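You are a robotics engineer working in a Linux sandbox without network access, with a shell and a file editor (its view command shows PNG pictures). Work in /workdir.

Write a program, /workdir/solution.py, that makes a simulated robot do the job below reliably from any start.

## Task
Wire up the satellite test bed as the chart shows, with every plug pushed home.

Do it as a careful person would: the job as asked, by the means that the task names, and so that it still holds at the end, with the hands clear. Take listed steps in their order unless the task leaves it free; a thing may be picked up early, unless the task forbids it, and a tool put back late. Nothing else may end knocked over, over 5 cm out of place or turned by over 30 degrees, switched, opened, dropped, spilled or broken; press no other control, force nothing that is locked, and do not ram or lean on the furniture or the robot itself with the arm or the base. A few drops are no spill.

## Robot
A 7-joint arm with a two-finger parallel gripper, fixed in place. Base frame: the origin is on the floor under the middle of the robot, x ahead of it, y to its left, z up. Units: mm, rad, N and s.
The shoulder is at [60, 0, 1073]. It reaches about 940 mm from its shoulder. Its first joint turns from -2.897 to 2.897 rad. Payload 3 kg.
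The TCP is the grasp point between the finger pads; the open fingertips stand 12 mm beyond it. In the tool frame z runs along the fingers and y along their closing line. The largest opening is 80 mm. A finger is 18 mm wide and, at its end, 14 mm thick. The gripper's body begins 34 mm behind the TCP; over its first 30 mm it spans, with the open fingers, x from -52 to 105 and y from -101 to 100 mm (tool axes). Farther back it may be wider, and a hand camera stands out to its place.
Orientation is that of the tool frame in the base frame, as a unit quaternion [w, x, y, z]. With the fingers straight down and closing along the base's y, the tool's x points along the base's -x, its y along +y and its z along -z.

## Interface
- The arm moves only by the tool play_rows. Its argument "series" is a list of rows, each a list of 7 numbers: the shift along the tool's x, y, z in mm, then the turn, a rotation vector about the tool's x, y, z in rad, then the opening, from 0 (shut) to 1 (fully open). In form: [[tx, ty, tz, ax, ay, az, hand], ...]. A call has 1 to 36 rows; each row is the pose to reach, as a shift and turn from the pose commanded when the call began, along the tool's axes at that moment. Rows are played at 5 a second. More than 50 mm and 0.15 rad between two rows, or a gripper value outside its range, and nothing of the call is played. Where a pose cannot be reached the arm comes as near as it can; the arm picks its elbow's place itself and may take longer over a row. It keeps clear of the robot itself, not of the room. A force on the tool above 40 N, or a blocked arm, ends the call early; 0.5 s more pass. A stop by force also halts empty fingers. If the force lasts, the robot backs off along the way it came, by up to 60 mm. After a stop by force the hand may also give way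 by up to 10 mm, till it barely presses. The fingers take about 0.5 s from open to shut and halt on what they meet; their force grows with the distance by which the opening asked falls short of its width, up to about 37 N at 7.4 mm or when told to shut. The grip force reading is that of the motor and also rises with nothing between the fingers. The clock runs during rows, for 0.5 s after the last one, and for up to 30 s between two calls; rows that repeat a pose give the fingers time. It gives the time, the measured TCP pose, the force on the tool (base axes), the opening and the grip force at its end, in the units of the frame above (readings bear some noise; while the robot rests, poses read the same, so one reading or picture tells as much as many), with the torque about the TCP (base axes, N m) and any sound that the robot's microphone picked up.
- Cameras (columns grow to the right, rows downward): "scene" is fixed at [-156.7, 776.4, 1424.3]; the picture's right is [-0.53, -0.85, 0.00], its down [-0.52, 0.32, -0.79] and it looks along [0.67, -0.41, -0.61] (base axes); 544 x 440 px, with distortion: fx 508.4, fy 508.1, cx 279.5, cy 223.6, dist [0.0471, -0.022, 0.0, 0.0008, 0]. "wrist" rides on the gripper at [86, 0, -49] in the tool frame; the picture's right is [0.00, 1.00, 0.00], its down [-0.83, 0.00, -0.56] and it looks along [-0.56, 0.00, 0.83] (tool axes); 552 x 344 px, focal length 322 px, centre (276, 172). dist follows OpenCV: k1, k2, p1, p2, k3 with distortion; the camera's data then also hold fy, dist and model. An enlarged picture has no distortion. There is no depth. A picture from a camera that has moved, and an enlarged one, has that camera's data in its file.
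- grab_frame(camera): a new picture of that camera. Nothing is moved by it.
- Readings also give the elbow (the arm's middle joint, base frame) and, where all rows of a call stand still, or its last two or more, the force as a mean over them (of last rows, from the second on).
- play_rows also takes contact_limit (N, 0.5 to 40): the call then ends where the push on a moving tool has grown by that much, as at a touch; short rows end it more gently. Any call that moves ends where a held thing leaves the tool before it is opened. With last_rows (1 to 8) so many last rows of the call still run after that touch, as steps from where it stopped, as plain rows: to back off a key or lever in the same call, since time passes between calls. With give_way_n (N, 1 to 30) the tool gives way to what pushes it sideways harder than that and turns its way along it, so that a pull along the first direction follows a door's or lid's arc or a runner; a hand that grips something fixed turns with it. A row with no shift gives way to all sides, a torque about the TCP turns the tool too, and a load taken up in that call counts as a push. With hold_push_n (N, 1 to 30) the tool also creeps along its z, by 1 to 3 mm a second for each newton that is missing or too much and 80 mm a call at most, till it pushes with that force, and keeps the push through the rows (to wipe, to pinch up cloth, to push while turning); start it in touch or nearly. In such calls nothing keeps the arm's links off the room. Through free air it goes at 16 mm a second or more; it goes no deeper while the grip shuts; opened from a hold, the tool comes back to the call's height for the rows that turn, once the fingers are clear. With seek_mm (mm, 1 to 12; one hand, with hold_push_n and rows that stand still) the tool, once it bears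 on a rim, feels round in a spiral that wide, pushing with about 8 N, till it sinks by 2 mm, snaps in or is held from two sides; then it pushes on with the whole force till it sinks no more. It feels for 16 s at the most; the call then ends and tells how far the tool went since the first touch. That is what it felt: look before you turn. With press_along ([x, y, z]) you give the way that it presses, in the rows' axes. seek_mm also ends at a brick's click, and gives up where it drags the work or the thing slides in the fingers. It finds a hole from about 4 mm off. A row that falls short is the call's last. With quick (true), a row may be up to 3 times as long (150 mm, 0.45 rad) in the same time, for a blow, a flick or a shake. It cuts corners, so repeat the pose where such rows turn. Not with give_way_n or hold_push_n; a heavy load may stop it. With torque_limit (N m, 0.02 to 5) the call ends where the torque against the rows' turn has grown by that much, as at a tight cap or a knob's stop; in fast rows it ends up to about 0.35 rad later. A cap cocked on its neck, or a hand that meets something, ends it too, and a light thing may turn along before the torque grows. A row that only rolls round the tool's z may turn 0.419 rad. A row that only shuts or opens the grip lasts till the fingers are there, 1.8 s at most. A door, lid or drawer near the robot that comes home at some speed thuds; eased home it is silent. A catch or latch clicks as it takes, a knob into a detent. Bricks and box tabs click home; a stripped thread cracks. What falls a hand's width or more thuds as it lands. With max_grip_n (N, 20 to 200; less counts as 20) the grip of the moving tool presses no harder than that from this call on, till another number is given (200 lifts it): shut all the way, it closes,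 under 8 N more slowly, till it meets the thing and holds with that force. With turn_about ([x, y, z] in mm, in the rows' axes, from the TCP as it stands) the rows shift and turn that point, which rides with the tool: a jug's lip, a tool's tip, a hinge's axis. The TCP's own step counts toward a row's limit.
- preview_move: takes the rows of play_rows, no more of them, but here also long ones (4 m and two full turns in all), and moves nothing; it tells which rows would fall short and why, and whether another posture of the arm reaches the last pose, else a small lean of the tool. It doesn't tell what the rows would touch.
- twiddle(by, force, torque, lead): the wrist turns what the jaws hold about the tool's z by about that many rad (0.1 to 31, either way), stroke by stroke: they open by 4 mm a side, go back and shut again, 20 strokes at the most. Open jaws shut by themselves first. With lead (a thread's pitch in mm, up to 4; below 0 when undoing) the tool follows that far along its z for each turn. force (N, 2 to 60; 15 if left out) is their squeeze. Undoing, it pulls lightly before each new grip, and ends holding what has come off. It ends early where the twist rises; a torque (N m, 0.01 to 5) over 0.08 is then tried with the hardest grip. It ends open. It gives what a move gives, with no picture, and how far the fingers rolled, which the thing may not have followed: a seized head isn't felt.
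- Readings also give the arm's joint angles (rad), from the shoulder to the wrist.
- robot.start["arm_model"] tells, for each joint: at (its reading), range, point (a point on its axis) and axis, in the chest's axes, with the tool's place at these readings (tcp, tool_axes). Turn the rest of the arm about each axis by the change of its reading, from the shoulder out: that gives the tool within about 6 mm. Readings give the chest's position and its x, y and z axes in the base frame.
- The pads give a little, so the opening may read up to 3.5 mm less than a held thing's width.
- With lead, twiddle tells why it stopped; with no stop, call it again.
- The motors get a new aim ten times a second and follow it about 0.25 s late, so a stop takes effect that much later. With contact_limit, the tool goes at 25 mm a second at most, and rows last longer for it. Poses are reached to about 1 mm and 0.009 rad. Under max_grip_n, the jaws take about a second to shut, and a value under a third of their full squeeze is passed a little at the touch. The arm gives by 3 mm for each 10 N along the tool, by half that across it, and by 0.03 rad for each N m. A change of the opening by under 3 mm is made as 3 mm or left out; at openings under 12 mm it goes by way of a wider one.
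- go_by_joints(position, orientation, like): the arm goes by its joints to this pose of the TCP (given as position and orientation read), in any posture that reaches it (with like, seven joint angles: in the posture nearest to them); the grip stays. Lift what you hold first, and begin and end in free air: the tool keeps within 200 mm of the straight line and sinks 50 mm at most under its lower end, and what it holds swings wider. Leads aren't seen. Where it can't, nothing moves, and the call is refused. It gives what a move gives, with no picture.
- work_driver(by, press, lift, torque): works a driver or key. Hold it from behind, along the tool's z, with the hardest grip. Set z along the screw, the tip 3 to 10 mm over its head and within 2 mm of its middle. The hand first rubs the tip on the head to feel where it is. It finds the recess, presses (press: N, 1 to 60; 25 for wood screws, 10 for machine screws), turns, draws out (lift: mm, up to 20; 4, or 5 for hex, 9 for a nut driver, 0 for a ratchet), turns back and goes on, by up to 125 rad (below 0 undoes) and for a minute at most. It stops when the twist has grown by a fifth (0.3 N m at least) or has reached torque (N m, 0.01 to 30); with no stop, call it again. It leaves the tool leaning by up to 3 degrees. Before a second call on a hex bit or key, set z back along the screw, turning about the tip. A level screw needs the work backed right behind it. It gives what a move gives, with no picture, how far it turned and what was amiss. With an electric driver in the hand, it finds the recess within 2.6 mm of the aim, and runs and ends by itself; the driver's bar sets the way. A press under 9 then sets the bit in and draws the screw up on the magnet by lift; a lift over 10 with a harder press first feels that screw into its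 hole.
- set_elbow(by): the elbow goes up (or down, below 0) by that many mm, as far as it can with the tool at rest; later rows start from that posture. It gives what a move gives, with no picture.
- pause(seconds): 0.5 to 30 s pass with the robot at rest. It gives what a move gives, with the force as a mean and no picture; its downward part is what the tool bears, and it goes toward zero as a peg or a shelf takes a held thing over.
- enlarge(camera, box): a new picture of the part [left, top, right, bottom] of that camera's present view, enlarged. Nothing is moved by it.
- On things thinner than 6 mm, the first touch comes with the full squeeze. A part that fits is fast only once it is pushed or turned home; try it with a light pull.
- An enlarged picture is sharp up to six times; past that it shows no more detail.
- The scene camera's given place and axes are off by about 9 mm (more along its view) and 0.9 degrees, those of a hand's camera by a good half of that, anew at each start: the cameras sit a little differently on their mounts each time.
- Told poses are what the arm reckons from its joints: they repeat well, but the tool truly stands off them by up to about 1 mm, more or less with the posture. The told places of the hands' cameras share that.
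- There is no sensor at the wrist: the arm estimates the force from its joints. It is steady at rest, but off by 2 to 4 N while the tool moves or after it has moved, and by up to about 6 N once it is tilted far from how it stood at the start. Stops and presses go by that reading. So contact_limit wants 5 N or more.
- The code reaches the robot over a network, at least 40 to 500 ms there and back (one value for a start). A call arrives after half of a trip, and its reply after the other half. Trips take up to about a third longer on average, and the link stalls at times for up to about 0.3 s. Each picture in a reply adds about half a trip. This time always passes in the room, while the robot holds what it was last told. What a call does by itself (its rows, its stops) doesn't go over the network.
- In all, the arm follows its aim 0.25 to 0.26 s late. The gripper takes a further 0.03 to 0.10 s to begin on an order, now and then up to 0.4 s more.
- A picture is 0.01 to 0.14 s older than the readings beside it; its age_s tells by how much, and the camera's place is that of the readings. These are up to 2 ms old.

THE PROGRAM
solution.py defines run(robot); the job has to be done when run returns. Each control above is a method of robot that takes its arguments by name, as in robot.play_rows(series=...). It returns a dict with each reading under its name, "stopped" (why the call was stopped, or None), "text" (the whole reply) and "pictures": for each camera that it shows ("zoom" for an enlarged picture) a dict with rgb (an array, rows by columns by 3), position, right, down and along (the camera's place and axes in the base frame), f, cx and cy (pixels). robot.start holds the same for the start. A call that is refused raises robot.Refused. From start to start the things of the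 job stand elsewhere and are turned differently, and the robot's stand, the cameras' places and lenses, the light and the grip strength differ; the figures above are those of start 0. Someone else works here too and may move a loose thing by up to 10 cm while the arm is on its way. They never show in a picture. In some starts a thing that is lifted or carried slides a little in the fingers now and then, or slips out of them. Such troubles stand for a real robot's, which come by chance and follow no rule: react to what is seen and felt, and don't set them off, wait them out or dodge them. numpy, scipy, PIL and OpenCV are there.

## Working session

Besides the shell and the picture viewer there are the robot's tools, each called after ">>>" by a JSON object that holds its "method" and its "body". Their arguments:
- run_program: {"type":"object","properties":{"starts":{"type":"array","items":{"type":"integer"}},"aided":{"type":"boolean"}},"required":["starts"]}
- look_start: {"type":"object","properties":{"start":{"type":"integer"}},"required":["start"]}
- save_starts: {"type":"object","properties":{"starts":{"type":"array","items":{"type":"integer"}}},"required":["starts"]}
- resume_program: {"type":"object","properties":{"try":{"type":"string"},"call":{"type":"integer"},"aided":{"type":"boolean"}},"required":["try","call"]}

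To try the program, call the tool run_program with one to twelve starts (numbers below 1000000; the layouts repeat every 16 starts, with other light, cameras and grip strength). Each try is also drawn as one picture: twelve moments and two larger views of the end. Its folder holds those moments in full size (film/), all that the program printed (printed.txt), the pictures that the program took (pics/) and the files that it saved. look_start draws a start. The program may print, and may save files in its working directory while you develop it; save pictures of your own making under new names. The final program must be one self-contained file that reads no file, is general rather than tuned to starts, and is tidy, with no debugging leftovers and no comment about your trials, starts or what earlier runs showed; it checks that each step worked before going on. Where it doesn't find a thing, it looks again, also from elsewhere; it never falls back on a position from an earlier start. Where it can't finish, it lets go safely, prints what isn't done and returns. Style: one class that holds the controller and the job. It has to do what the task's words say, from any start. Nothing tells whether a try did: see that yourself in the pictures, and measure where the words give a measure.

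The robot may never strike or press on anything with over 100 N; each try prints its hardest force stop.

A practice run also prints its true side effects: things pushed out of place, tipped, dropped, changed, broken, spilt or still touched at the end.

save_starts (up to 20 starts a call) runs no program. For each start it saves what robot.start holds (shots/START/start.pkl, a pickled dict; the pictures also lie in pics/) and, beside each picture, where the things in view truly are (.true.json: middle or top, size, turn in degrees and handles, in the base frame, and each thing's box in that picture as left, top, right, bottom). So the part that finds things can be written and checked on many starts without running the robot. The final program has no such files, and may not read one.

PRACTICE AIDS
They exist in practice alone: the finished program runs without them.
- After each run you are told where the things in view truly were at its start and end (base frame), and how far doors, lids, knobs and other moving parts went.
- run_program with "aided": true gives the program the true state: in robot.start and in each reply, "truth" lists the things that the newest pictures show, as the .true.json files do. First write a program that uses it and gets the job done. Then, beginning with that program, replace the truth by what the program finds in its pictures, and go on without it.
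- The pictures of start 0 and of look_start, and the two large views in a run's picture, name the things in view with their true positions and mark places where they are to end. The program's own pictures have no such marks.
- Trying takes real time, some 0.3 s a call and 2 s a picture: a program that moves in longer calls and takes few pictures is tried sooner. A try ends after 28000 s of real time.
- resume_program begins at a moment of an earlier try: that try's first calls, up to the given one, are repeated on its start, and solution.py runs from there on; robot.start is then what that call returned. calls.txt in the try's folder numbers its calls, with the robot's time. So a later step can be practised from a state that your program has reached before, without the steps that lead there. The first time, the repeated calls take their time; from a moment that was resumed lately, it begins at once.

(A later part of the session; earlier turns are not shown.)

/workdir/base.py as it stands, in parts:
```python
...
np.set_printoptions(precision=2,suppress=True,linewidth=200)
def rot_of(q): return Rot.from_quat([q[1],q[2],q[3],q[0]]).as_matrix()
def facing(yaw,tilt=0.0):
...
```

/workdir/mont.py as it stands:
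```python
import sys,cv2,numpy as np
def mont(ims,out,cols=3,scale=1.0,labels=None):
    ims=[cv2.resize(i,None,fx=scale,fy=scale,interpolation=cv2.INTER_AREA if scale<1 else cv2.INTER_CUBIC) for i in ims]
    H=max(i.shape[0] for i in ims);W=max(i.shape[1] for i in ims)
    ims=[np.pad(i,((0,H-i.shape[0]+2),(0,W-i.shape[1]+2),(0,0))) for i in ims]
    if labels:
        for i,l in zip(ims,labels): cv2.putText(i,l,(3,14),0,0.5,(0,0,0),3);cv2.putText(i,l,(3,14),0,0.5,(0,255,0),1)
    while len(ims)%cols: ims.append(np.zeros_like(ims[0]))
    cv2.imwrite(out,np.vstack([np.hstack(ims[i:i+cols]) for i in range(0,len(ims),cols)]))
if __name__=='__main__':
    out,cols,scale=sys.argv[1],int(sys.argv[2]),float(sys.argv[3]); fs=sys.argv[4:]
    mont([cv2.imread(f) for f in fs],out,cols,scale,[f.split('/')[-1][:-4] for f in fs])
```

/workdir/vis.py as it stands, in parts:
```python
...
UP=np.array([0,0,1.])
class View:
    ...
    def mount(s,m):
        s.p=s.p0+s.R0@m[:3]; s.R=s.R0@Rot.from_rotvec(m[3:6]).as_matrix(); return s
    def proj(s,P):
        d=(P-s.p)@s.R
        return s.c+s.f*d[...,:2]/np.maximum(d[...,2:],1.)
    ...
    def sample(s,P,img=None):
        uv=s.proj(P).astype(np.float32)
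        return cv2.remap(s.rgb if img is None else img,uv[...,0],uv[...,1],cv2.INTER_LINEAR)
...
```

>>> {"method": "run_program", "body": {"starts": [0,2,5,9], "aided": true}}

```text
start 0: the program ran to its end; ended at 38 s after 42 calls; force stops 0; side effects: none; picture: runs/004_start0/film.png
truly, at the start (base frame, mm): yellow coax lead middle [314.0, 332.0, 743.0]; yellow coax plug middle [362.0, 446.0, 747.0], turned -37.0 degrees; yellow coax plug middle [409.0, 411.0, 747.0], turned -37.0 degrees; red power lead middle [244.0, 430.0, 743.0]; red power plug middle [241.0, 551.0, 747.0], turned -13.0 degrees; red power plug middle [299.0, 538.0, 747.0], turned -13.0 degrees; red power lead middle [596.0, 190.0, 744.0]; red power plug middle [609.0, 305.0, 747.0], turned -19.0 degrees; red power plug middle [666.0, 285.0, 747.0], turned -19.0 degrees; red power lead middle [534.0, 129.0, 743.0]; red power plug middle [630.0, 203.0, 747.0], turned -67.0 degrees; red power plug middle [653.0, 148.0, 747.0], turned -67.0 degrees; blue data lead middle [457.0, 288.0, 743.0]; blue data plug middle [486.0, 405.0, 747.0], turned -28.0 degrees; blue data plug middle [539.0, 377.0, 747.0], turned -28.0 degrees; blue data lead middle [737.0, 34.0, 743.0]
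truly, at the end (base frame, mm): yellow coax lead middle [314.0, 332.0, 743.0]; yellow coax plug middle [362.0, 446.0, 747.0], turned -37.0 degrees; yellow coax plug middle [409.0, 411.0, 747.0], turned -37.0 degrees; red power lead middle [244.0, 430.0, 743.0]; red power plug middle [241.0, 551.0, 747.0], turned -13.0 degrees; red power plug middle [299.0, 538.0, 747.0], turned -13.0 degrees; red power lead middle [596.0, 190.0, 744.0]; red power plug middle [609.0, 305.0, 747.0], turned -19.0 degrees; red power lead middle [534.0, 129.0, 743.0]; red power plug middle [653.0, 148.0, 747.0], turned -67.0 degrees; blue data lead middle [457.0, 288.0, 743.0]; blue data plug middle [486.0, 405.0, 747.0], turned -28.0 degrees; blue data plug middle [539.0, 377.0, 747.0], turned -28.0 degrees; blue data lead middle [737.0, 34.0, 743.0]
.822, 0.017]
go [594.4  355.97 898.7 ] err [0.6  0.13 0.4 ] [-2.43  0.59 -0.54] F [-0.5, -0.6, -1.0] gap 79.9 0.1 None t 15.1 real 0.9
shot s5 real 0.5 (344, 552, 3)
[0.377, 0.449, 0.201, 1.977, 0.082, 0.578, -0.798]
go [560.66 360.81 879.66] err [ 0.34 -0.91  0.34] [ 2.77  0.42 -3.15] F [0.2, -0.8, -0.2] gap 79.9 0.0 None t 16.9 real 0.8
shot s6 real 0.9 (344, 552, 3)
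[0.529, 0.396, 0.11, 2.238, 0.19, 0.115, -0.344]
go [555.87 394.56 898.7 ] err [-0.57  0.54 -0.5 ] [-0.13  1.65 -4.3 ] F [-0.5, -1.6, 0.1] gap 79.9 0.0 None t 18.9 real 0.9
shot s7 real 0.6 (344, 552, 3)
[0.942, 0.426, -0.264, 2.04, 0.052, 0.51, 0.387]
go [661.94 320.62 899.41] err [ 0.66  0.88 -0.21] [0.   0.   5.64] F [0.2, -0.6, -0.4] gap 79.9 0.1 None t 20.8 real 0.8
shot s8 real 0.4 (344, 552, 3)
[0.621, 0.606, -0.154, 1.66, 0.113, 0.885, -0.368]
go [734.82 227.3  903.79] err [-0.52  0.6   0.31] [ 3.5  -1.53  4.07] F [0.5, -1.0, 0.1] gap 79.9 0.0 None t 22.5 real 0.8
shot s9 real 0.5 (344, 552, 3)
[0.356, 0.649, -0.054, 1.581, 0.148, 0.852, -0.97]
go [744.41 190.99 886.2 ] err [-0.41 -0.69  0.5 ] [-0.38  2.6  -6.56] F [-0.1, 0.1, -0.9] gap 79.9 0.0 None t 24.2 real 0.7
shot s10 real 0.4 (344, 552, 3)
[0.304, 0.609, -0.047, 1.763, 0.342, 0.532, -0.784]
go [692.56 224.25 904.92] err [ 0.24 -0.35  0.28] [-1.1  -4.23 -4.98] F [0.5, -0.5, -0.7] gap 79.9 0.0 None t 25.9 real 0.7
shot s11 real 0.4 (344, 552, 3)
[0.634, 0.487, -0.291, 1.972, 0.253, 0.407, -0.105]
go [ 645.59   92.31 1012.81] err [ 0.51 -0.11  1.09] [ 5.6  -1.88  8.05] F [-0.8, -0.4, 0.5] gap 79.9 0.1 None t 28.2 real 1.0
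shot top0 real 0.6 (344, 552, 3)
go [ 468.93  269.21 1012.81] err [ 0.47  0.49 -1.31] [-9.94  4.35  0.09] F [1.8, 0.1, 1.3] gap 79.9 0.1 None t 30.4 real 1.0
shot top1 real 0.6 (344, 552, 3)
go [ 292.28  446.1  1012.81] err [ 0.62  1.1  -0.01] [-4.67  1.83 -1.14] F [0.4, -0.5, 1.1] gap 79.9 0.0 None t 32.8 real 0.9
shot top2 real 0.4 (344, 552, 3)
go [ 292.9  447.2 1012.8] err [-0.4 -0.3  0. ] [ 9.6  -2.84 -1.88] F [0.6, 0.5, 1.0] gap 0.0 27.6 None t 34.2 real 0.6
shot f0.0 real 0.5 (344, 552, 3)
go [ 292.5  446.9 1012.8] err [ 0.   0.  -0.1] [0. 0. 0.] F [0.6, 0.6, 1.1] gap 14.0 0.0 None t 35.5 real 0.5
shot f0.175 real 0.3 (344, 552, 3)
go [ 292.5  446.9 1012.7] err [0.  0.  0.1] [0. 0. 0.] F [0.7, 0.5, 1.0] gap 24.0 0.1 None t 36.7 real 0.5
shot f0.3 real 0.3 (344, 552, 3)
go [ 292.5  446.9 1012.8] err [0. 0. 0.] [0. 0. 0.] F [0.7, 0.3, 1.2] gap 48.1 0.1 None t 38.0 real 0.5
shot f0.6 real 0.3 (344, 552, 3)

start 2: the program ran to its end; ended at 39 s after 42 calls; force stops 0; side effects: none; picture: runs/004_start2/film.png
truly, at the start (base frame, mm): yellow coax lead middle [208.0, 453.0, 743.0]; yellow coax plug middle [295.0, 540.0, 747.0], turned -59.0 degrees; yellow coax plug middle [326.0, 489.0, 747.0], turned -59.0 degrees; red power lead middle [61.0, 480.0, 742.0]; red power plug middle [151.0, 561.0, 747.0], turned -63.0 degrees; red power plug middle [178.0, 508.0, 747.0], turned -63.0 degrees; red power lead middle [355.0, 222.0, 745.0]; red power plug middle [423.0, 324.0, 747.0], turned -45.0 degrees; red power plug middle [467.0, 271.0, 747.0], turned -58.0 degrees; red power lead middle [420.0, 249.0, 743.0]; red power plug middle [510.0, 326.0, 747.0], turned -67.0 degrees; red power plug middle [542.0, 273.0, 747.0], turned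 -67.0 degrees; blue data lead middle [313.0, 312.0, 745.0]; blue data plug middle [342.0, 431.0, 747.0], turned -29.0 degrees; blue data plug middle [392.0, 401.0, 747.0], turned -30.0 degrees; blue data lead middle [496.0, 69.0, 743.0]
truly, at the end (base frame, mm): yellow coax lead middle [208.0, 453.0, 743.0]; yellow coax plug middle [295.0, 540.0, 747.0], turned -59.0 degrees; yellow coax plug middle [326.0, 489.0, 747.0], turned -59.0 degrees; red power lead middle [61.0, 480.0, 742.0]; red power plug middle [151.0, 561.0, 747.0], turned -63.0 degrees; red power plug middle [178.0, 508.0, 747.0], turned -63.0 degrees; red power lead middle [355.0, 222.0, 745.0]; red power plug middle [423.0, 324.0, 747.0], turned -45.0 degrees; red power plug middle [467.0, 271.0, 747.0], turned -58.0 degrees; red power lead middle [420.0, 249.0, 743.0]; red power plug middle [510.0, 326.0, 747.0], turned -67.0 degrees; red power plug middle [542.0, 273.0, 747.0], turned -67.0 degrees; blue data lead middle [313.0, 312.0, 745.0]; blue data plug middle [342.0, 431.0, 747.0], turned -29.0 degrees; blue data plug middle [392.0, 401.0, 747.0], turned -30.0 degrees; blue data lead middle [496.0, 69.0, 743.0]
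.333, 0.757, -0.04]
go [491.35 387.86 886.88] err [0.35 0.24 1.72] [-3.49  1.07  2.41] F [0.1, -0.2, -0.8] gap 80.1 0.0 None t 15.1 real 0.8
shot s5 real 0.6 (344, 552, 3)
[1.107, 0.337, -0.37, 2.213, 0.476, 0.483, -0.911]
go [457.72 393.38 867.84] err [ 0.78  0.82 -0.74] [-3.96 -0.61 -2.25] F [0.4, -1.2, 1.2] gap 80.1 0.1 None t 17.6 real 1.2
shot s6 real 0.5 (344, 552, 3)
[1.192, 0.349, -0.297, 2.381, 0.747, 0.045, -0.571]
go [453.6  427.22 886.88] err [ 0.1  -1.52  0.12] [ 1.18 -8.02 -4.4 ] F [0.6, 0.6, -0.5] gap 80.1 0.2 None t 20.2 real 1.3
shot s7 real 0.6 (344, 552, 3)
[1.724, 0.487, -0.857, 2.217, 0.511, 0.48, 0.255]
go [558.16 351.16 887.6 ] err [ 0.14  0.74 -1.2 ] [0.73 8.91 4.32] F [0.9, -0.2, -0.6] gap 80.1 0.0 None t 22.2 real 0.8
shot s8 real 0.4 (344, 552, 3)
[1.267, 0.546, -0.691, 1.965, 0.487, 0.805, -0.469]
go [629.14 256.38 891.98] err [-0.54  0.82  1.12] [ 2.27 -1.53 -0.18] F [-0.6, 0.1, 0.1] gap 80.1 0.2 None t 23.9 real 0.8
shot s9 real 0.3 (344, 552, 3)
[0.99, 0.513, -0.606, 1.97, 0.541, 0.73, -1.114]
go [637.99 219.88 874.38] err [ 0.01 -1.48  0.62] [-2.21 -3.89  0.01] F [-0.8, 0.7, -0.3] gap 80.1 0.0 None t 25.4 real 0.7
shot s10 real 0.6 (344, 552, 3)
[0.911, 0.487, -0.534, 2.107, 0.838, 0.442, -1.04]
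go [586.83 254.18 893.1 ] err [-0.13  0.82 -0.8 ] [ 2.36  2.53 -0.28] F [-0.3, -0.8, -1.0] gap 80.1 0.0 None t 27.1 real 0.7
shot s11 real 0.4 (344, 552, 3)
[1.328, 0.459, -0.813, 2.251, 0.719, 0.353, -0.3]
go [ 537.2   123.22 1001.  ] err [0.7  0.78 0.8 ] [ 1.29 -3.97 -3.06] F [3.6, 0.3, -2.0] gap 80.1 0.0 None t 29.5 real 1.1
shot top0 real 0.4 (344, 552, 3)
go [ 364.15  303.65 1001.  ] err [-1.65 -1.35 -0.4 ] [-3.61  1.34  4.15] F [2.3, -3.0, -1.6] gap 80.1 0.0 None t 31.7 real 0.9
shot top1 real 0.6 (344, 552, 3)
go [ 191.11  484.09 1001.  ] err [1.59 0.41 0.2 ] [-3.61  1.34  4.15] F [1.2, -1.3, -1.1] gap 80.1 0.0 None t 33.9 real 0.9
shot top2 real 0.4 (344, 552, 3)
go [ 192.7  484.5 1001.2] err [-0.3  0.   0.1] [ 1.97  1.92 -7.88] F [2.0, -1.3, -1.2] gap 0.0 25.0 None t 35.2 real 0.5
shot f0.0 real 0.4 (344, 552, 3)
go [ 192.4  484.5 1001.3] err [0. 0. 0.] [0. 0. 0.] F [2.0, -1.4, -1.3] gap 14.0 0.0 None t 36.5 real 0.5
shot f0.175 real 0.3 (344, 552, 3)
go [ 192.4  484.5 1001.3] err [0. 0. 0.] [0. 0. 0.] F [1.9, -1.5, -1.1] gap 23.9 0.1 None t 37.6 real 0.5
shot f0.3 real 0.3 (344, 552, 3)
go [ 192.4  484.5 1001.3] err [0. 0. 0.] [0. 0. 0.] F [1.9, -1.4, -1.4] gap 48.1 0.0 None t 38.8 real 0.5
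shot f0.6 real 0.3 (344, 552, 3)

start 5: the program ran to its end; ended at 46 s after 42 calls; force stops 0; side effects: none; picture: runs/004_start5/film.png
truly, at the start (base frame, mm): yellow coax lead middle [210.0, 598.0, 743.0]; yellow coax plug middle [314.0, 664.0, 747.0], turned -71.0 degrees; yellow coax plug middle [333.0, 607.0, 747.0], turned -71.0 degrees; red power lead middle [103.0, 723.0, 743.0]; red power plug middle [192.0, 805.0, 747.0], turned -62.0 degrees; red power plug middle [220.0, 752.0, 747.0], turned -62.0 degrees; red power lead middle [436.0, 436.0, 743.0]; red power plug middle [521.0, 522.0, 747.0], turned -59.0 degrees; red power plug middle [552.0, 471.0, 747.0], turned -59.0 degrees; red power lead middle [516.0, 354.0, 743.0]; red power plug middle [588.0, 450.0, 747.0], turned -51.0 degrees; red power plug middle [626.0, 404.0, 747.0], turned -51.0 degrees; blue data lead middle [338.0, 508.0, 743.0]; blue data plug middle [423.0, 595.0, 747.0], turned -59.0 degrees; blue data plug middle [454.0, 543.0, 747.0], turned -59.0 degrees; blue data lead middle [571.0, 141.0, 743.0]
truly, at the end (base frame, mm): yellow coax lead middle [210.0, 598.0, 743.0]; yellow coax plug middle [314.0, 664.0, 747.0], turned -71.0 degrees; yellow coax plug middle [333.0, 607.0, 747.0], turned -71.0 degrees; red power lead middle [103.0, 723.0, 743.0]; red power plug middle [192.0, 805.0, 747.0], turned -62.0 degrees; red power plug middle [220.0, 752.0, 747.0], turned -62.0 degrees; red power lead middle [436.0, 436.0, 743.0]; red power plug middle [521.0, 522.0, 747.0], turned -59.0 degrees; red power plug middle [552.0, 471.0, 747.0], turned -59.0 degrees; red power lead middle [516.0, 354.0, 743.0]; red power plug middle [588.0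, 450.0, 747.0], turned -51.0 degrees; red power plug middle [626.0, 404.0, 747.0], turned -51.0 degrees; blue data lead middle [338.0, 508.0, 743.0]; blue data plug middle [423.0, 595.0, 747.0], turned -59.0 degrees; blue data plug middle [454.0, 543.0, 747.0], turned -59.0 degrees; blue data lead middle [571.0, 141.0, 743.0]
476.41 530.62 886.72] err [-0.41  0.58  0.88] [3.8  3.23 4.24] F [-0.7, 0.7, 0.6] gap 80.1 0.0 None t 17.6 real 0.9
shot s5 real 0.8 (344, 552, 3)
[0.422, 0.6, 0.504, 1.864, -0.344, 0.579, -0.182]
go [442.73 535.85 867.69] err [ 0.97 -0.35 -0.79] [-7.43 -4.58 -7.41] F [0.1, -0.8, 1.2] gap 80.1 0.0 None t 19.8 real 1.1
shot s6 real 0.6 (344, 552, 3)
[0.813, 0.518, 0.101, 2.047, -0.531, 0.211, 0.623]
go [438.33 569.65 886.72] err [-1.23 -0.15 -0.32] [ 4.59  2.5  -0.48] F [1.0, -0.4, 1.1] gap 80.1 0.1 None t 22.0 real 0.9
shot s7 real 0.5 (344, 552, 3)
[0.909, 0.569, 0.101, 1.801, -0.307, 0.642, 0.951]
go [543.53 494.49 887.44] err [-0.33  0.61  0.86] [1.85 0.75 6.45] F [-1.0, -0.9, -1.2] gap 80.1 0.1 None t 24.2 real 0.9
shot s8 real 0.6 (344, 552, 3)
[0.579, 0.661, 0.26, 1.614, -0.201, 0.892, 0.133]
go [615.33 400.34 891.82] err [0.57 0.96 1.28] [-1.19 -4.07 -1.78] F [-0.3, -0.1, 0.5] gap 80.1 0.1 None t 26.2 real 0.8
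shot s9 real 0.4 (344, 552, 3)
[0.295, 0.614, 0.365, 1.733, -0.229, 0.752, -0.422]
go [624.5  363.92 874.23] err [-0.2  -1.62 -0.03] [-3.83  8.24 -1.91] F [0.3, 0.4, 1.8] gap 80.1 0.1 None t 28.3 real 0.8
shot s10 real 0.5 (344, 552, 3)
[0.291, 0.548, 0.272, 1.962, -0.175, 0.37, -0.11]
go [573.04 397.77 892.95] err [ 0.46 -0.47 -0.95] [-1.35 -3.95 -5.71] F [0.0, -0.2, 0.7] gap 80.1 0.0 None t 30.4 real 0.8
shot s11 real 0.6 (344, 552, 3)
[0.688, 0.445, -0.031, 2.042, -0.278, 0.386, 0.637]
go [ 524.54  266.38 1000.84] err [ 0.46  1.02 -0.64] [ 4.44  1.35 10.93] F [-1.9, -2.7, -0.8] gap 80.1 0.0 None t 33.0 real 1.1
shot top0 real 0.5 (344, 552, 3)
go [ 349.95  445.32 1000.84] err [ 0.95  0.38 -0.14] [-5.34 -3.59 -1.52] F [1.2, -2.6, 0.6] gap 80.1 0.1 None t 35.7 real 1.1
shot top1 real 0.7 (344, 552, 3)
go [ 175.35  624.25 1000.84] err [0.05 0.65 0.46] [-2.13  4.03 -3.27] F [-0.2, -2.9, -0.1] gap 80.1 0.0 None t 38.4 real 1.1
shot top2 real 0.5 (344, 552, 3)
go [ 175.4  624.9 1001.3] err [ 0.7 -0.3  0.1] [ 2.88  3.27 -1.  ] F [0.2, -2.7, 0.1] gap 0.0 33.7 None t 40.4 real 0.7
shot f0.0 real 0.4 (344, 552, 3)
go [ 176.1  624.6 1001.4] err [ 0.3 -0.1 -0.2] [ 0.55 -6.57  0.18] F [0.0, -1.9, -0.2] gap 14.0 0.1 None t 41.8 real 0.5
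shot f0.175 real 0.5 (344, 552, 3)
go [ 176.4  624.5 1001.2] err [-0.1  0.   0. ] [0. 0. 0.] F [-0.1, -2.0, 0.0] gap 24.1 0.1 None t 43.5 real 0.6
shot f0.3 real 0.4 (344, 552, 3)
go [ 176.3  624.5 1001.2] err [0.1 0.  0. ] [0. 0. 0.] F [-0.3, -1.8, -0.1] gap 47.9 0.0 None t 45.1 real 0.6
shot f0.6 real 0.4 (344, 552, 3)

start 9: the program ran to its end; ended at 42 s after 42 calls; force stops 0; side effects: none; picture: runs/004_start9/film.png
truly, at the start (base frame, mm): yellow coax lead middle [536.0, 138.0, 745.0]; yellow coax plug middle [649.0, 192.0, 747.0], turned -77.0 degrees; yellow coax plug middle [657.0, 135.0, 747.0], turned -84.0 degrees; red power lead middle [507.0, 256.0, 743.0]; red power plug middle [615.0, 310.0, 747.0], turned -78.0 degrees; red power plug middle [628.0, 251.0, 747.0], turned -78.0 degrees; red power lead middle [518.0, -145.0, 743.0]; red power plug middle [635.0, -112.0, 747.0], turned -89.0 degrees; red power plug middle [636.0, -172.0, 747.0], turned -89.0 degrees; red power lead middle [565.0, -307.0, 743.0]; red power plug middle [648.0, -219.0, 747.0], turned -58.0 degrees; red power plug middle [680.0, -270.0, 747.0], turned -58.0 degrees; blue data lead middle [547.0, 103.0, 743.0]; blue data plug middle [665.0, 78.0, 747.0], turned -115.0 degrees; blue data plug middle [639.0, 24.0, 747.0], turned -114.0 degrees; blue data lead middle [440.0, -374.0, 743.0]
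truly, at the end (base frame, mm): yellow coax lead middle [536.0, 138.0, 745.0]; yellow coax plug middle [649.0, 192.0, 747.0], turned -77.0 degrees; yellow coax plug middle [657.0, 135.0, 747.0], turned -84.0 degrees; red power lead middle [507.0, 256.0, 743.0]; red power plug middle [615.0, 310.0, 747.0], turned -78.0 degrees; red power plug middle [628.0, 251.0, 747.0], turned -78.0 degrees; red power lead middle [518.0, -145.0, 743.0]; red power plug middle [635.0, -112.0, 747.0], turned -89.0 degrees; red power plug middle [636.0, -172.0, 747.0], turned -89.0 degrees; red power lead middle [565.0, -307.0, 743.0]; red power plug middle [648.0, -219.0, 747.0], turned -58.0 degrees; red power plug middle [680.0, -270.0, 747.0], turned -58.0 degrees; blue data lead middle [547.0, 103.0, 743.0]; blue data plug middle [665.0, 78.0, 747.0], turned -115.0 degrees; blue data plug middle [639.0, 24.0, 747.0], turned -114.0 degrees; blue data lead middle [440.0, -374.0, 743.0]
.45 -68.25 895.09] err [-0.25 -0.25  0.21] [ 2.15 -0.22  0.9 ] F [-0.1, 1.3, -1.4] gap 79.9 0.0 None t 16.4 real 0.9
shot s5 real 0.6 (344, 552, 3)
[-0.007, 0.38, -0.115, 2.093, 0.319, 0.529, -0.881]
go [649.85 -41.09 876.05] err [ 0.25  0.39 -0.45] [-3.92 -0.69 -6.12] F [0.4, 1.1, -1.0] gap 79.9 0.1 None t 18.3 real 0.9
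shot s6 real 0.6 (344, 552, 3)
[0.127, 0.363, -0.133, 2.307, 0.501, 0.082, -0.478]
go [670.16 -13.71 895.09] err [0.64 0.31 1.01] [-3.01  0.4  -0.93] F [0.8, 0.4, 0.1] gap 79.9 0.0 None t 20.4 real 0.8
shot s7 real 0.4 (344, 552, 3)
[0.588, 0.438, -0.595, 2.119, 0.281, 0.496, 0.319]
go [ 693.65 -140.86  895.81] err [-0.95 -0.44 -1.31] [ 6.01 -1.98  2.67] F [-0.2, 0.3, 0.8] gap 79.9 0.0 None t 22.4 real 0.8
shot s8 real 0.4 (344, 552, 3)
[0.166, 0.557, -0.428, 1.817, 0.309, 0.834, -0.422]
go [ 679.91 -258.47  900.18] err [0.49 0.37 0.32] [-0.09 -0.14  0.06] F [-1.2, -0.1, -0.6] gap 79.9 0.1 None t 24.4 real 0.7
shot s9 real 0.5 (344, 552, 3)
[-0.089, 0.571, -0.354, 1.772, 0.367, 0.792, -1.044]
go [ 661.2  -291.03  882.59] err [-0.6  -0.27  0.01] [-3.96  0.92 -5.93] F [-0.4, -1.1, 0.2] gap 79.9 0.1 None t 26.1 real 0.7
shot s10 real 0.4 (344, 552, 3)
[-0.143, 0.538, -0.321, 1.934, 0.614, 0.487, -0.92]
go [ 647.7  -230.93  901.31] err [ 0.4  -0.37  0.59] [ 1.64 -2.58  6.59] F [-0.3, 1.5, -1.8] gap 79.9 0.1 None t 27.8 real 0.7
shot s11 real 0.5 (344, 552, 3)
[0.241, 0.466, -0.592, 2.108, 0.522, 0.384, -0.236]
go [ 521.55 -291.78 1009.21] err [-0.25  0.68  1.09] [ 2.39  1.66 -3.83] F [-0.2, 0.5, -0.4] gap 79.9 0.0 None t 30.2 real 1.1
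shot top0 real 0.6 (344, 552, 3)
go [ 520.22  -41.78 1009.21] err [-0.42 -1.32 -1.21] [-5.58  4.03  6.21] F [0.1, -2.0, -0.4] gap 79.9 0.0 None t 33.3 real 1.3
shot top1 real 0.4 (344, 552, 3)
go [ 518.89  208.22 1009.21] err [0.71 0.78 0.69] [-3.9  -0.31 -4.44] F [-0.6, -0.8, 1.6] gap 79.9 0.0 None t 35.6 real 1.0
shot top2 real 0.6 (344, 552, 3)
go [ 519.6  209.  1009.9] err [ 0.9  0.1 -0.2] [ 3.9  -0.   -0.89] F [-1.7, -0.9, 0.7] gap 0.0 23.0 None t 37.9 real 0.9
shot f0.0 real 0.4 (344, 552, 3)
go [ 520.5  209.1 1009.7] err [0.1 0.1 0.1] [0. 0. 0.] F [-1.6, -0.9, 0.7] gap 14.1 0.1 None t 39.3 real 0.6
shot f0.175 real 0.4 (344, 552, 3)
go [ 520.6  209.2 1009.8] err [0. 0. 0.] [0. 0. 0.] F [-1.6, -0.8, 0.7] gap 24.1 0.1 None t 40.6 real 0.6
shot f0.3 real 0.4 (344, 552, 3)
go [ 520.6  209.2 1009.8] err [0. 0. 0.] [0. 0. 0.] F [-1.6, -0.9, 0.7] gap 48.1 0.2 None t 42.0 real 0.6
shot f0.6 real 0.3 (344, 552, 3)
```

```bash
cd /workdir; sed -i 's/^def rot_of/_lf=open("dbg.txt","w")\ndef print_(*a): print(*a,file=_lf,flush=True)\ndef rot_of/; s/        print(/        print_(/' base.py
cat >> vis.py <<'EOF'
HOLES={'yellow':(5.0,5.0),'red':(7.0,7.0),'blue':(16.2,6.4)}
def plate_template(kind,res):
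    k=4; x=(np.arange(-int(12.5/res)*k-k//2,int(12.5/res)*k+k//2)+.5)*res/k; y=(np.arange(-int(7.5/res)*k-k//2,int(7.5/res)*k+k//2)+.5)*res/k
    X,Y=np.meshgrid(x,y); w,h=HOLES[kind]
    m=(abs(X)<w/2)&(abs(Y)<h/2) if w!=h else np.hypot(X,Y)<w/2
    t=cv2.resize(1-m.astype(np.float32),None,fx=1/k,fy=1/k,interpolation=cv2.INTER_AREA)
    return cv2.GaussianBlur(t,(0,0),0.6/res)
def find_holes(v,c,yaw,half=(450,45),res=0.5,least=0.8):
    rt=np.array([np.sin(yaw),-np.cos(yaw),0])
    s,z=np.meshgrid(np.arange(-half[0],half[0],res),np.arange(half[1],-half[1],-res))
    P=c+rt*s[...,None]+UP*z[...,None]
    rgb=v.sample(P,v.rgb.astype(np.float32)); g=rgb.mean(2)
    sc=[]
    for k in HOLES:
        t=plate_template(k,res); r=cv2.matchTemplate(g,t,cv2.TM_CCOEFF_NORMED)
        sc.append(np.pad(r,((t.shape[0]//2,)*2,(t.shape[1]//2,)*2)))
    sc=np.array(sc); best=sc.max(0)*(ndi.minimum_filter(g,t.shape)>0)
    out=[]
    for i,j in np.argwhere((best==ndi.maximum_filter(best,int(20/res)))&(best>least)):
        k=sc[:,i,j].argmax(); m=sc[k]
        dj=0.5*(m[i,j-1]-m[i,j+1])/(m[i,j-1]-2*m[i,j]+m[i,j+1]); di=0.5*(m[i-1,j]-m[i+1,j])/(m[i-1,j]-2*m[i,j]+m[i+1,j])
        Q=P[i,j]+(rt*dj-UP*di)*res
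        out.append((list(HOLES)[k],Q,v.proj(Q),best[i,j],(Q-c)@rt))
    return sorted(out,key=lambda h:h[4])
EOF
cat > ex3.py <<'EOF'
from base import *
exec(open('vis.py').read())
S=np.array([0,74,124,174,258,308,358,442,492,542,626,676.]); S-=338
K='y y b r r r r b r b r b'.split()
for st in [0,2,5,9]:
    L=pickle.load(open(f'runs/004_start{st}/log.pkl','rb')); c=L[0]['c']; yaw=L[0]['yaw']
    rt=np.array([np.sin(yaw),-np.cos(yaw),0])
    obs=[];V=[]
    for e in L:
        if e['name'][0]!='s' and e['name'] not in('chart',): continue
        v=View(e['pic']); H=find_holes(v,c,yaw)
        if st==2: print(e['name'],' '.join(f'{h[0][0]}{h[4]:.0f}/{h[1][2]:.0f}/{h[3]:.2f}' for h in H))
        for h in H:
            j=np.abs(S-h[4]).argmin()
            if abs(S[j]-h[4])<24 and (K[j]=='b')==(h[0][0]=='b') and h[3]>0.85: obs.append((len(V),j,h[2]))
        V.append(v)
    def res(x,usef):
        P=x[7:].reshape(-1,3)
        for v in V: v.mount(x[:6]); v.f=322.2*(1+x[6]*usef)
        return np.concatenate([V[i].proj(P[j])-uv for i,j,uv in obs]+[x[6:7]*1e-3])
    for usef in (0,1):
        r=least_squares(res,np.r_[np.zeros(7),(c+S[:,None]*rt).ravel()],loss='soft_l1',f_scale=0.5,args=(usef,),x_scale='jac')
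        P=r.x[7:].reshape(-1,3); d=P[-1]-P[0]; d/=np.linalg.norm(d); nn=np.cross(UP,d)
        print(st,len(obs),'rms',r.fun.std(),np.median(abs(r.fun)),'mount',r.x[:3],r.x[3:7]*1000,'yaw',np.degrees(np.arctan2(nn[1],nn[0])),P.mean(0))
        print(' s',np.diff((P-P[0])@d)); print(' n',(P-P[0])@nn); print(' z',P[:,2])
        if not usef: pickle.dump((r.x[:6],P),open(f'cal{st}.pkl','wb'))
EOF
python3 ex3.py
```

```text
0 76 rms 0.21759339660192858 0.14667067249496313 mount [-5.54 -3.93  3.63] [ 2.64  2.54 -0.45  0.  ] yaw 45.042858985663436 [612.92 399.25 771.24]
 s [75.26 50.04 50.05 85.06 50.04 50.03 85.   50.08 50.17 80.38 50.29]
 n [ 0.   -0.08 -0.17 -0.19 -0.33 -0.21 -0.24 -0.29 -0.19 -0.12 -0.05 -0.  ]
 z [771.18 771.3  771.32 771.35 771.37 771.29 771.31 771.31 771.25 771.16 771.01 770.99]
0 76 rms 0.21751187806068717 0.14381185797134322 mount [-5.54 -3.95  3.7 ] [ 2.64  2.54 -0.45 -0.26] yaw 45.04283748147885 [612.91 399.25 771.22]
 s [75.25 50.04 50.05 85.07 50.04 50.03 85.   50.08 50.17 80.37 50.28]
 n [ 0.   -0.09 -0.17 -0.19 -0.32 -0.2  -0.23 -0.28 -0.19 -0.12 -0.04 -0.  ]
 z [771.17 771.29 771.31 771.33 771.35 771.27 771.29 771.28 771.23 771.15 771.   770.98]
chart b-217/763/0.98 r-164/764/0.97 r-75/766/0.98 r-24/767/0.98 r27/768/0.99 b113/770/0.97 r163/771/0.97 b213/771/0.97
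s0 y-269/763/0.94 b-216/764/0.97 r-164/765/0.97 r-75/766/0.97 r-24/767/0.97 r27/768/0.98 b113/770/0.96 r163/771/0.97 b212/771/0.96
s1 y-349/762/0.96 y-267/763/0.97 b-214/765/0.98 r-161/766/0.99
s2 y-339/762/0.97 y-258/764/0.98 b-205/765/0.99 r-153/766/0.99
s3 y-341/752/0.97 y-257/755/0.98 b-203/757/0.98 r-149/758/0.98 r-60/761/0.97 r-9/762/0.97
s4 b-215/759/0.98 r-161/760/0.98 r-71/763/0.99 r-19/764/0.98 r32/766/0.98
s5 r-282/761/0.92 b-226/763/0.96 r-172/764/0.97 r-80/766/0.97 r-28/768/0.98 r24/769/0.99 b110/771/0.98
s6 r-76/768/0.98 r-24/769/0.99 r28/770/0.99 b114/771/0.98
s7 r-72/762/0.99 r-19/764/0.99 r33/765/0.98 b119/767/0.97 r169/768/0.96 b218/769/0.95 r294/771/0.86
s8 r-28/764/0.97 r25/766/0.99 b112/769/0.97 r162/770/0.98 b211/772/0.97
s9 r-32/766/0.95 r22/767/0.97 b111/770/0.97 r162/771/0.98 b212/773/0.97 r291/775/0.97 b339/776/0.96
s10 b110/770/0.99 r161/771/0.99 b212/772/0.98 r292/773/0.99 b341/774/0.97
s11 b112/768/0.99 r163/769/0.99 b214/770/0.98 r293/771/0.98 b342/772/0.96
2 76 rms 0.5054029049076814 0.21309986604117626 mount [ 3.53 -4.26 -1.1 ] [-4.37  0.23  0.53  0.  ] yaw 45.17152942226459 [506.34 433.74 770.  ]
 s [74.36 49.93 49.97 85.2  49.92 50.01 84.84 50.04 50.13 80.72 50.76]
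 n [ 0.    0.58  0.7   0.53  0.15  0.13 -0.23 -0.29 -0.35 -0.37 -0.57 -0.  ]
 z [770.94 770.25 770.09 770.15 770.23 770.09 770.31 769.96 769.92 769.75 769.51 768.82]
2 76 rms 0.5060029967489151 0.21660654263990864 mount [ 3.51 -4.37 -0.69] [-4.43  0.31  0.53 -1.56] yaw 45.171153606434345 [506.3  433.7  769.92]
 s [74.3  49.9  49.96 85.24 49.92 50.01 84.84 50.05 50.12 80.68 50.73]
 n [ 0.    0.57  0.72  0.57  0.21  0.18 -0.17 -0.2  -0.3  -0.33 -0.57 -0.  ]
 z [770.9  770.21 770.02 770.06 770.12 769.99 770.2  769.83 769.82 769.66 769.47 768.77]
5 75 rms 0.11948338029069787 0.05763766609624099 mount [-4.97  4.32  4.98] [-1.05 -6.19  5.68  0.  ] yaw 45.03808790896615 [505.65 575.23 769.84]
 s [75.02 49.95 50.01 84.98 49.95 49.99 85.01 49.9  50.02 79.88 50.09]
 n [ 0.    0.03  0.01  0.04  0.07 -0.03 -0.03  0.02  0.08  0.09 -0.19 -0.  ]
 z [769.7  769.83 769.84 769.87 769.86 769.93 769.95 769.87 769.83 769.76 769.93 769.74]
5 75 rms 0.11889319422866365 0.057847284918921105 mount [-4.97  4.25  5.19] [-1.06 -6.19  5.68 -0.81] yaw 45.03764021354478 [505.63 575.22 769.79]
 s [74.99 49.95 50.   84.99 49.95 49.99 85.01 49.9  50.02 79.87 50.07]
 n [ 0.    0.03  0.03  0.06  0.1  -0.01 -0.01  0.06  0.1   0.1  -0.17 -0.  ]
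 z [769.66 769.79 769.79 769.81 769.79 769.87 769.89 769.79 769.77 769.7  769.87 769.7 ]
9 77 rms 0.1755181291324371 0.09663923808997765 mount [-1.62 -2.7   3.08] [ 2.64 -5.31  4.88 -0.  ] yaw -0.04191576230837174 [714.11 -50.99 769.45]
 s [75.05 49.9  49.97 85.04 49.96 50.   84.98 49.92 49.98 79.76 49.76]
 n [ 0.    0.05 -0.01  0.08  0.16  0.19  0.24  0.3   0.33  0.4   0.03 -0.  ]
 z [769.26 769.27 769.46 769.41 769.31 769.37 769.35 769.39 769.4  769.36 769.86 769.94]
9 77 rms 0.1750583756326611 0.09585125831611663 mount [-1.62 -2.63  2.86] [ 2.66 -5.31  4.88  0.84] yaw -0.041610136748503154 [714.14 -50.99 769.51]
 s [75.08 49.91 49.97 85.03 49.96 50.   84.97 49.91 49.98 79.77 49.79]
 n [ 0.    0.05 -0.02  0.07  0.14  0.18  0.22  0.27  0.31  0.39  0.01  0.  ]
 z [769.3  769.32 769.51 769.47 769.38 769.43 769.41 769.47 769.46 769.41 769.92 769.98]
```

```bash
cd /workdir; cat > ex3.py <<'EOF'
from base import *
exec(open('vis.py').read())
S=np.cumsum([0,75,50,50,85,50,50,85,50,50,80,50.]); S-=S[-1]/2
K='y y b r r r r b r b r b'.split()
for st in [0,2,5,9]:
    L=pickle.load(open(f'runs/004_start{st}/log.pkl','rb')); c=L[0]['c']; yaw=L[0]['yaw']
    rt=np.array([np.sin(yaw),-np.cos(yaw),0])
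    obs=[];V=[]
    for e in L:
        if e['name'][0]!='s' and e['name'] not in('chart',): continue
        v=View(e['pic']); H=find_holes(v,c,yaw)
        for h in H:
            j=np.abs(S-h[4]).argmin()
            if abs(S[j]-h[4])<24 and (K[j]=='b')==(h[0][0]=='b') and h[3]>0.85: obs.append((len(V),j,h[2]))
        V.append(v)
    def res(x,use):
        x=x*use
        P=x[10:13]+S[:,None]*np.array([np.sin(x[13]),-np.cos(x[13]),0])
        for v in V: v.mount(x[:6]); v.f=322.2*(1+x[6])
        def pr(v,P):
            q=(v.proj(P)-v.c); return v.c+x[8:10]+q*(1+x[7]*(q@q)/v.f**2)
        return np.concatenate([pr(V[i],P[j])-uv for i,j,uv in obs])
    for u in ([0,0,0,0],[1,1,0,0],[1,1,1,1]):
        use=np.r_[np.ones(6),u,np.ones(4)]
        r=least_squares(res,np.r_[np.zeros(10),c,yaw],loss='soft_l1',f_scale=0.3,args=(use,),x_scale=np.r_[1,1,1,[.01]*5,1,1,1,1,1,.01])
        print(st,len(obs),'rms %.3f %.3f'%(r.fun.std(),np.median(abs(r.fun))),'mount',r.x[:3],r.x[3:8]*1000,r.x[8:13],np.degrees(r.x[13:]))
        if u[0]==0:
            f=r.fun.reshape(-1,2); ii=np.array([o[0] for o in obs])
            print('   ',' '.join(str(f[ii==i].mean(0)) for i in range(len(V))))
            pickle.dump((r.x[:6],r.x[10:13],r.x[13]),open(f'cal{st}.pkl','wb'))
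EOF
python3 ex3.py; cd runs; python3 ../mont.py ../v/a.png 3 1.0 004_start{0,2}/my_{top0,top1,top2,f0.0,f0.175,f0.6}.png
```

```text
0 76 rms 0.311 0.152 mount [-5.5  -3.71  3.6 ] [ 2.53  2.32 -0.41 42.14 20.59] [ -7.81  -2.19 610.49 401.6  771.63] [45.02]
    [-0.3  -0.02] [ 0.11 -0.17] [ 0.   -0.32] [-0.51 -0.01] [-0.33  0.23] [0.11 0.03] [-0.43  0.27] [ 0.04 -0.15] [ 0.03 -0.  ] [-0.05 -0.69] [0.68 0.11] [0.38 0.08] [0.25 0.03]
0 76 rms 0.309 0.155 mount [-5.49 -3.78  3.8 ] [ 2.5   2.28 -0.41 -0.68 -0.22] [-41.73  12.94 610.47 401.58 771.57] [45.02]
0 76 rms 0.296 0.138 mount [-5.3  -3.54  3.64] [-1.95  2.64 -0.37 -1.    0.21] [  0.34   1.71 610.38 401.56 771.73] [45.02]
2 76 rms 0.569 0.194 mount [ 3.8  -4.37 -1.11] [-4.05 -0.65  0.52 19.69 36.23] [  2.53   4.55 503.65 436.23 769.92] [44.98]
    [-0.27 -0.1 ] [-0.07  0.06] [-0.58  0.12] [ 0.04 -0.21] [0.12 0.34] [ 1.71 -0.45] [ 0.06 -0.11] [-0.14 -0.13] [ 0.32 -0.11] [-0.43 -0.28] [1.68 0.95] [-0.06  0.34] [-0.35  0.  ]
2 76 rms 0.568 0.207 mount [ 3.8  -4.45 -0.88] [-4.05 -0.62  0.52 -0.84 -0.1 ] [-18.32   3.32 503.63 436.22 769.85] [44.98]
2 76 rms 0.541 0.219 mount [ 4.23 -4.37 -0.77] [-6.12  1.21  0.65 -1.95  0.72] [  1.22   0.71 503.56 436.23 769.95] [44.98]
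5 75 rms 0.151 0.101 mount [-4.95  4.32  4.96] [ -0.82  -6.28   5.68  27.8  -12.59] [ 14.69   6.8  503.32 577.59 769.77] [45.04]
    [-0.04 -0.02] [0.02 0.  ] [0.19 0.14] [0.07 0.06] [ 0.24 -0.03] [-0.19  0.01] [ 0.14 -0.05] [ 0.19 -0.13] [0.02 0.02] [-0.28 -0.26] [-0.26  0.16] [-0.13  0.01] [-0.02  0.1 ]
5 75 rms 0.147 0.101 mount [-4.97  4.18  5.4 ] [-0.89 -6.24  5.67 -2.18  1.35] [  6.18  23.22 503.29 577.56 769.65] [45.04]
5 75 rms 0.144 0.100 mount [-4.97  4.11  5.44] [ 0.46 -6.25  5.67 -2.07  1.24] [ -0.01  -0.54 503.3  577.58 769.61] [45.04]
9 77 rms 0.201 0.144 mount [-1.62 -2.81  3.01] [ 2.7  -5.29  4.84  9.33  0.16] [ -0.16   0.32 714.11 -47.71 769.24] [0.01]
    [0.1  0.03] [-0.17  0.05] [ 0.14 -0.33] [0.15 0.33] [ 0.22 -0.36] [-0.19  0.15] [0.26 0.09] [ 0.15 -0.01] [0.   0.25] [-0.11 -0.11] [-0.16  0.05] [-0.34 -0.16] [-0.03 -0.13]
9 77 rms 0.200 0.146 mount [-1.62 -2.75  2.81] [ 2.73 -5.3   4.84  0.84 -0.16] [ 30.55 -85.03 714.14 -47.71 769.3 ] [0.01]
9 77 rms 0.200 0.146 mount [-1.63 -2.79  2.86] [ 3.54 -5.3   4.84  0.78 -0.12] [ -0.02  -0.33 714.16 -47.72 769.28] [0.01]
```

View /workdir/v/a.png

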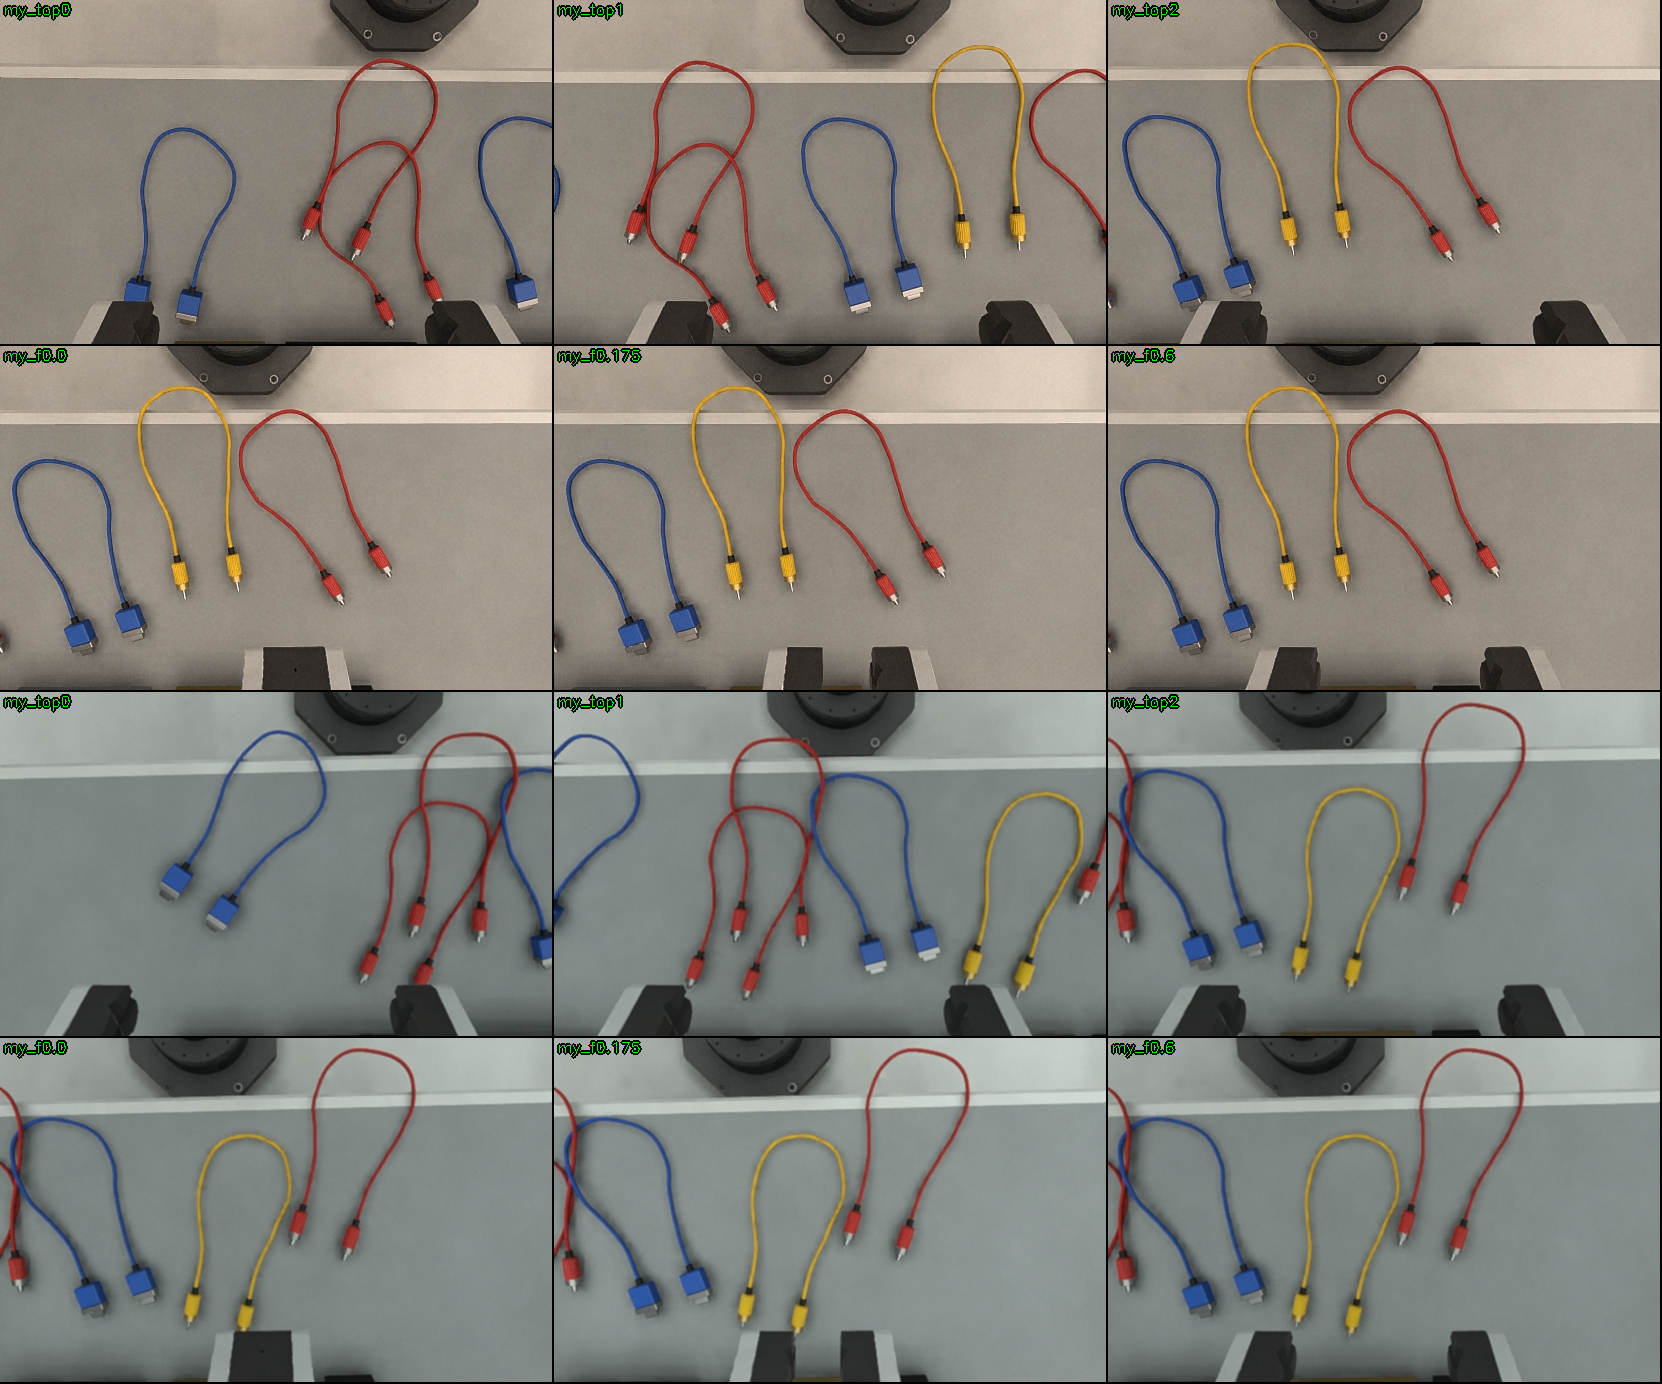

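```bash
cd /workdir; cat > ex4.py <<'EOF'
from base import *
from mont import mont
exec(open('vis.py').read())
m,c,yaw=pickle.load(open('cal0.pkl','rb'))
L={e['name']:e for e in pickle.load(open('runs/003_start0/log.pkl','rb'))}
ims=[]
for nm,(x,y,yw) in dict(b=(486,405,62),y=(362,446,53),r=(299,538,77)).items():
    yw=np.radians(yw); a=np.array([np.cos(yw),np.sin(yw),0]); l=np.cross(UP,a)
    s,t=np.meshgrid(np.arange(-35,35,1/12),np.arange(18,-18,-1/12))
    P=np.array([x,y,748.6])+a*s[...,None]+l*t[...,None]
    for k in 'ps':
        im=View(L[k+nm+'_z']['pic']).mount(m).sample(P)[:,:,::-1].copy()
        for q in range(-34,35,1): cv2.line(im,((q+35)*12,216-(8 if q%10==0 else 4 if q%5==0 else 1)),((q+35)*12,216+(8 if q%10==0 else 2)),(0,255,0))
        for q in range(-17,18,1): cv2.line(im,(420-(6 if q%5==0 else 2),216+q*12),(422,216+q*12),(0,255,0))
        ims.append(im)
mont(ims,'v/a.png',2)
EOF
python3 ex4.py
```

```text
(no output)
```

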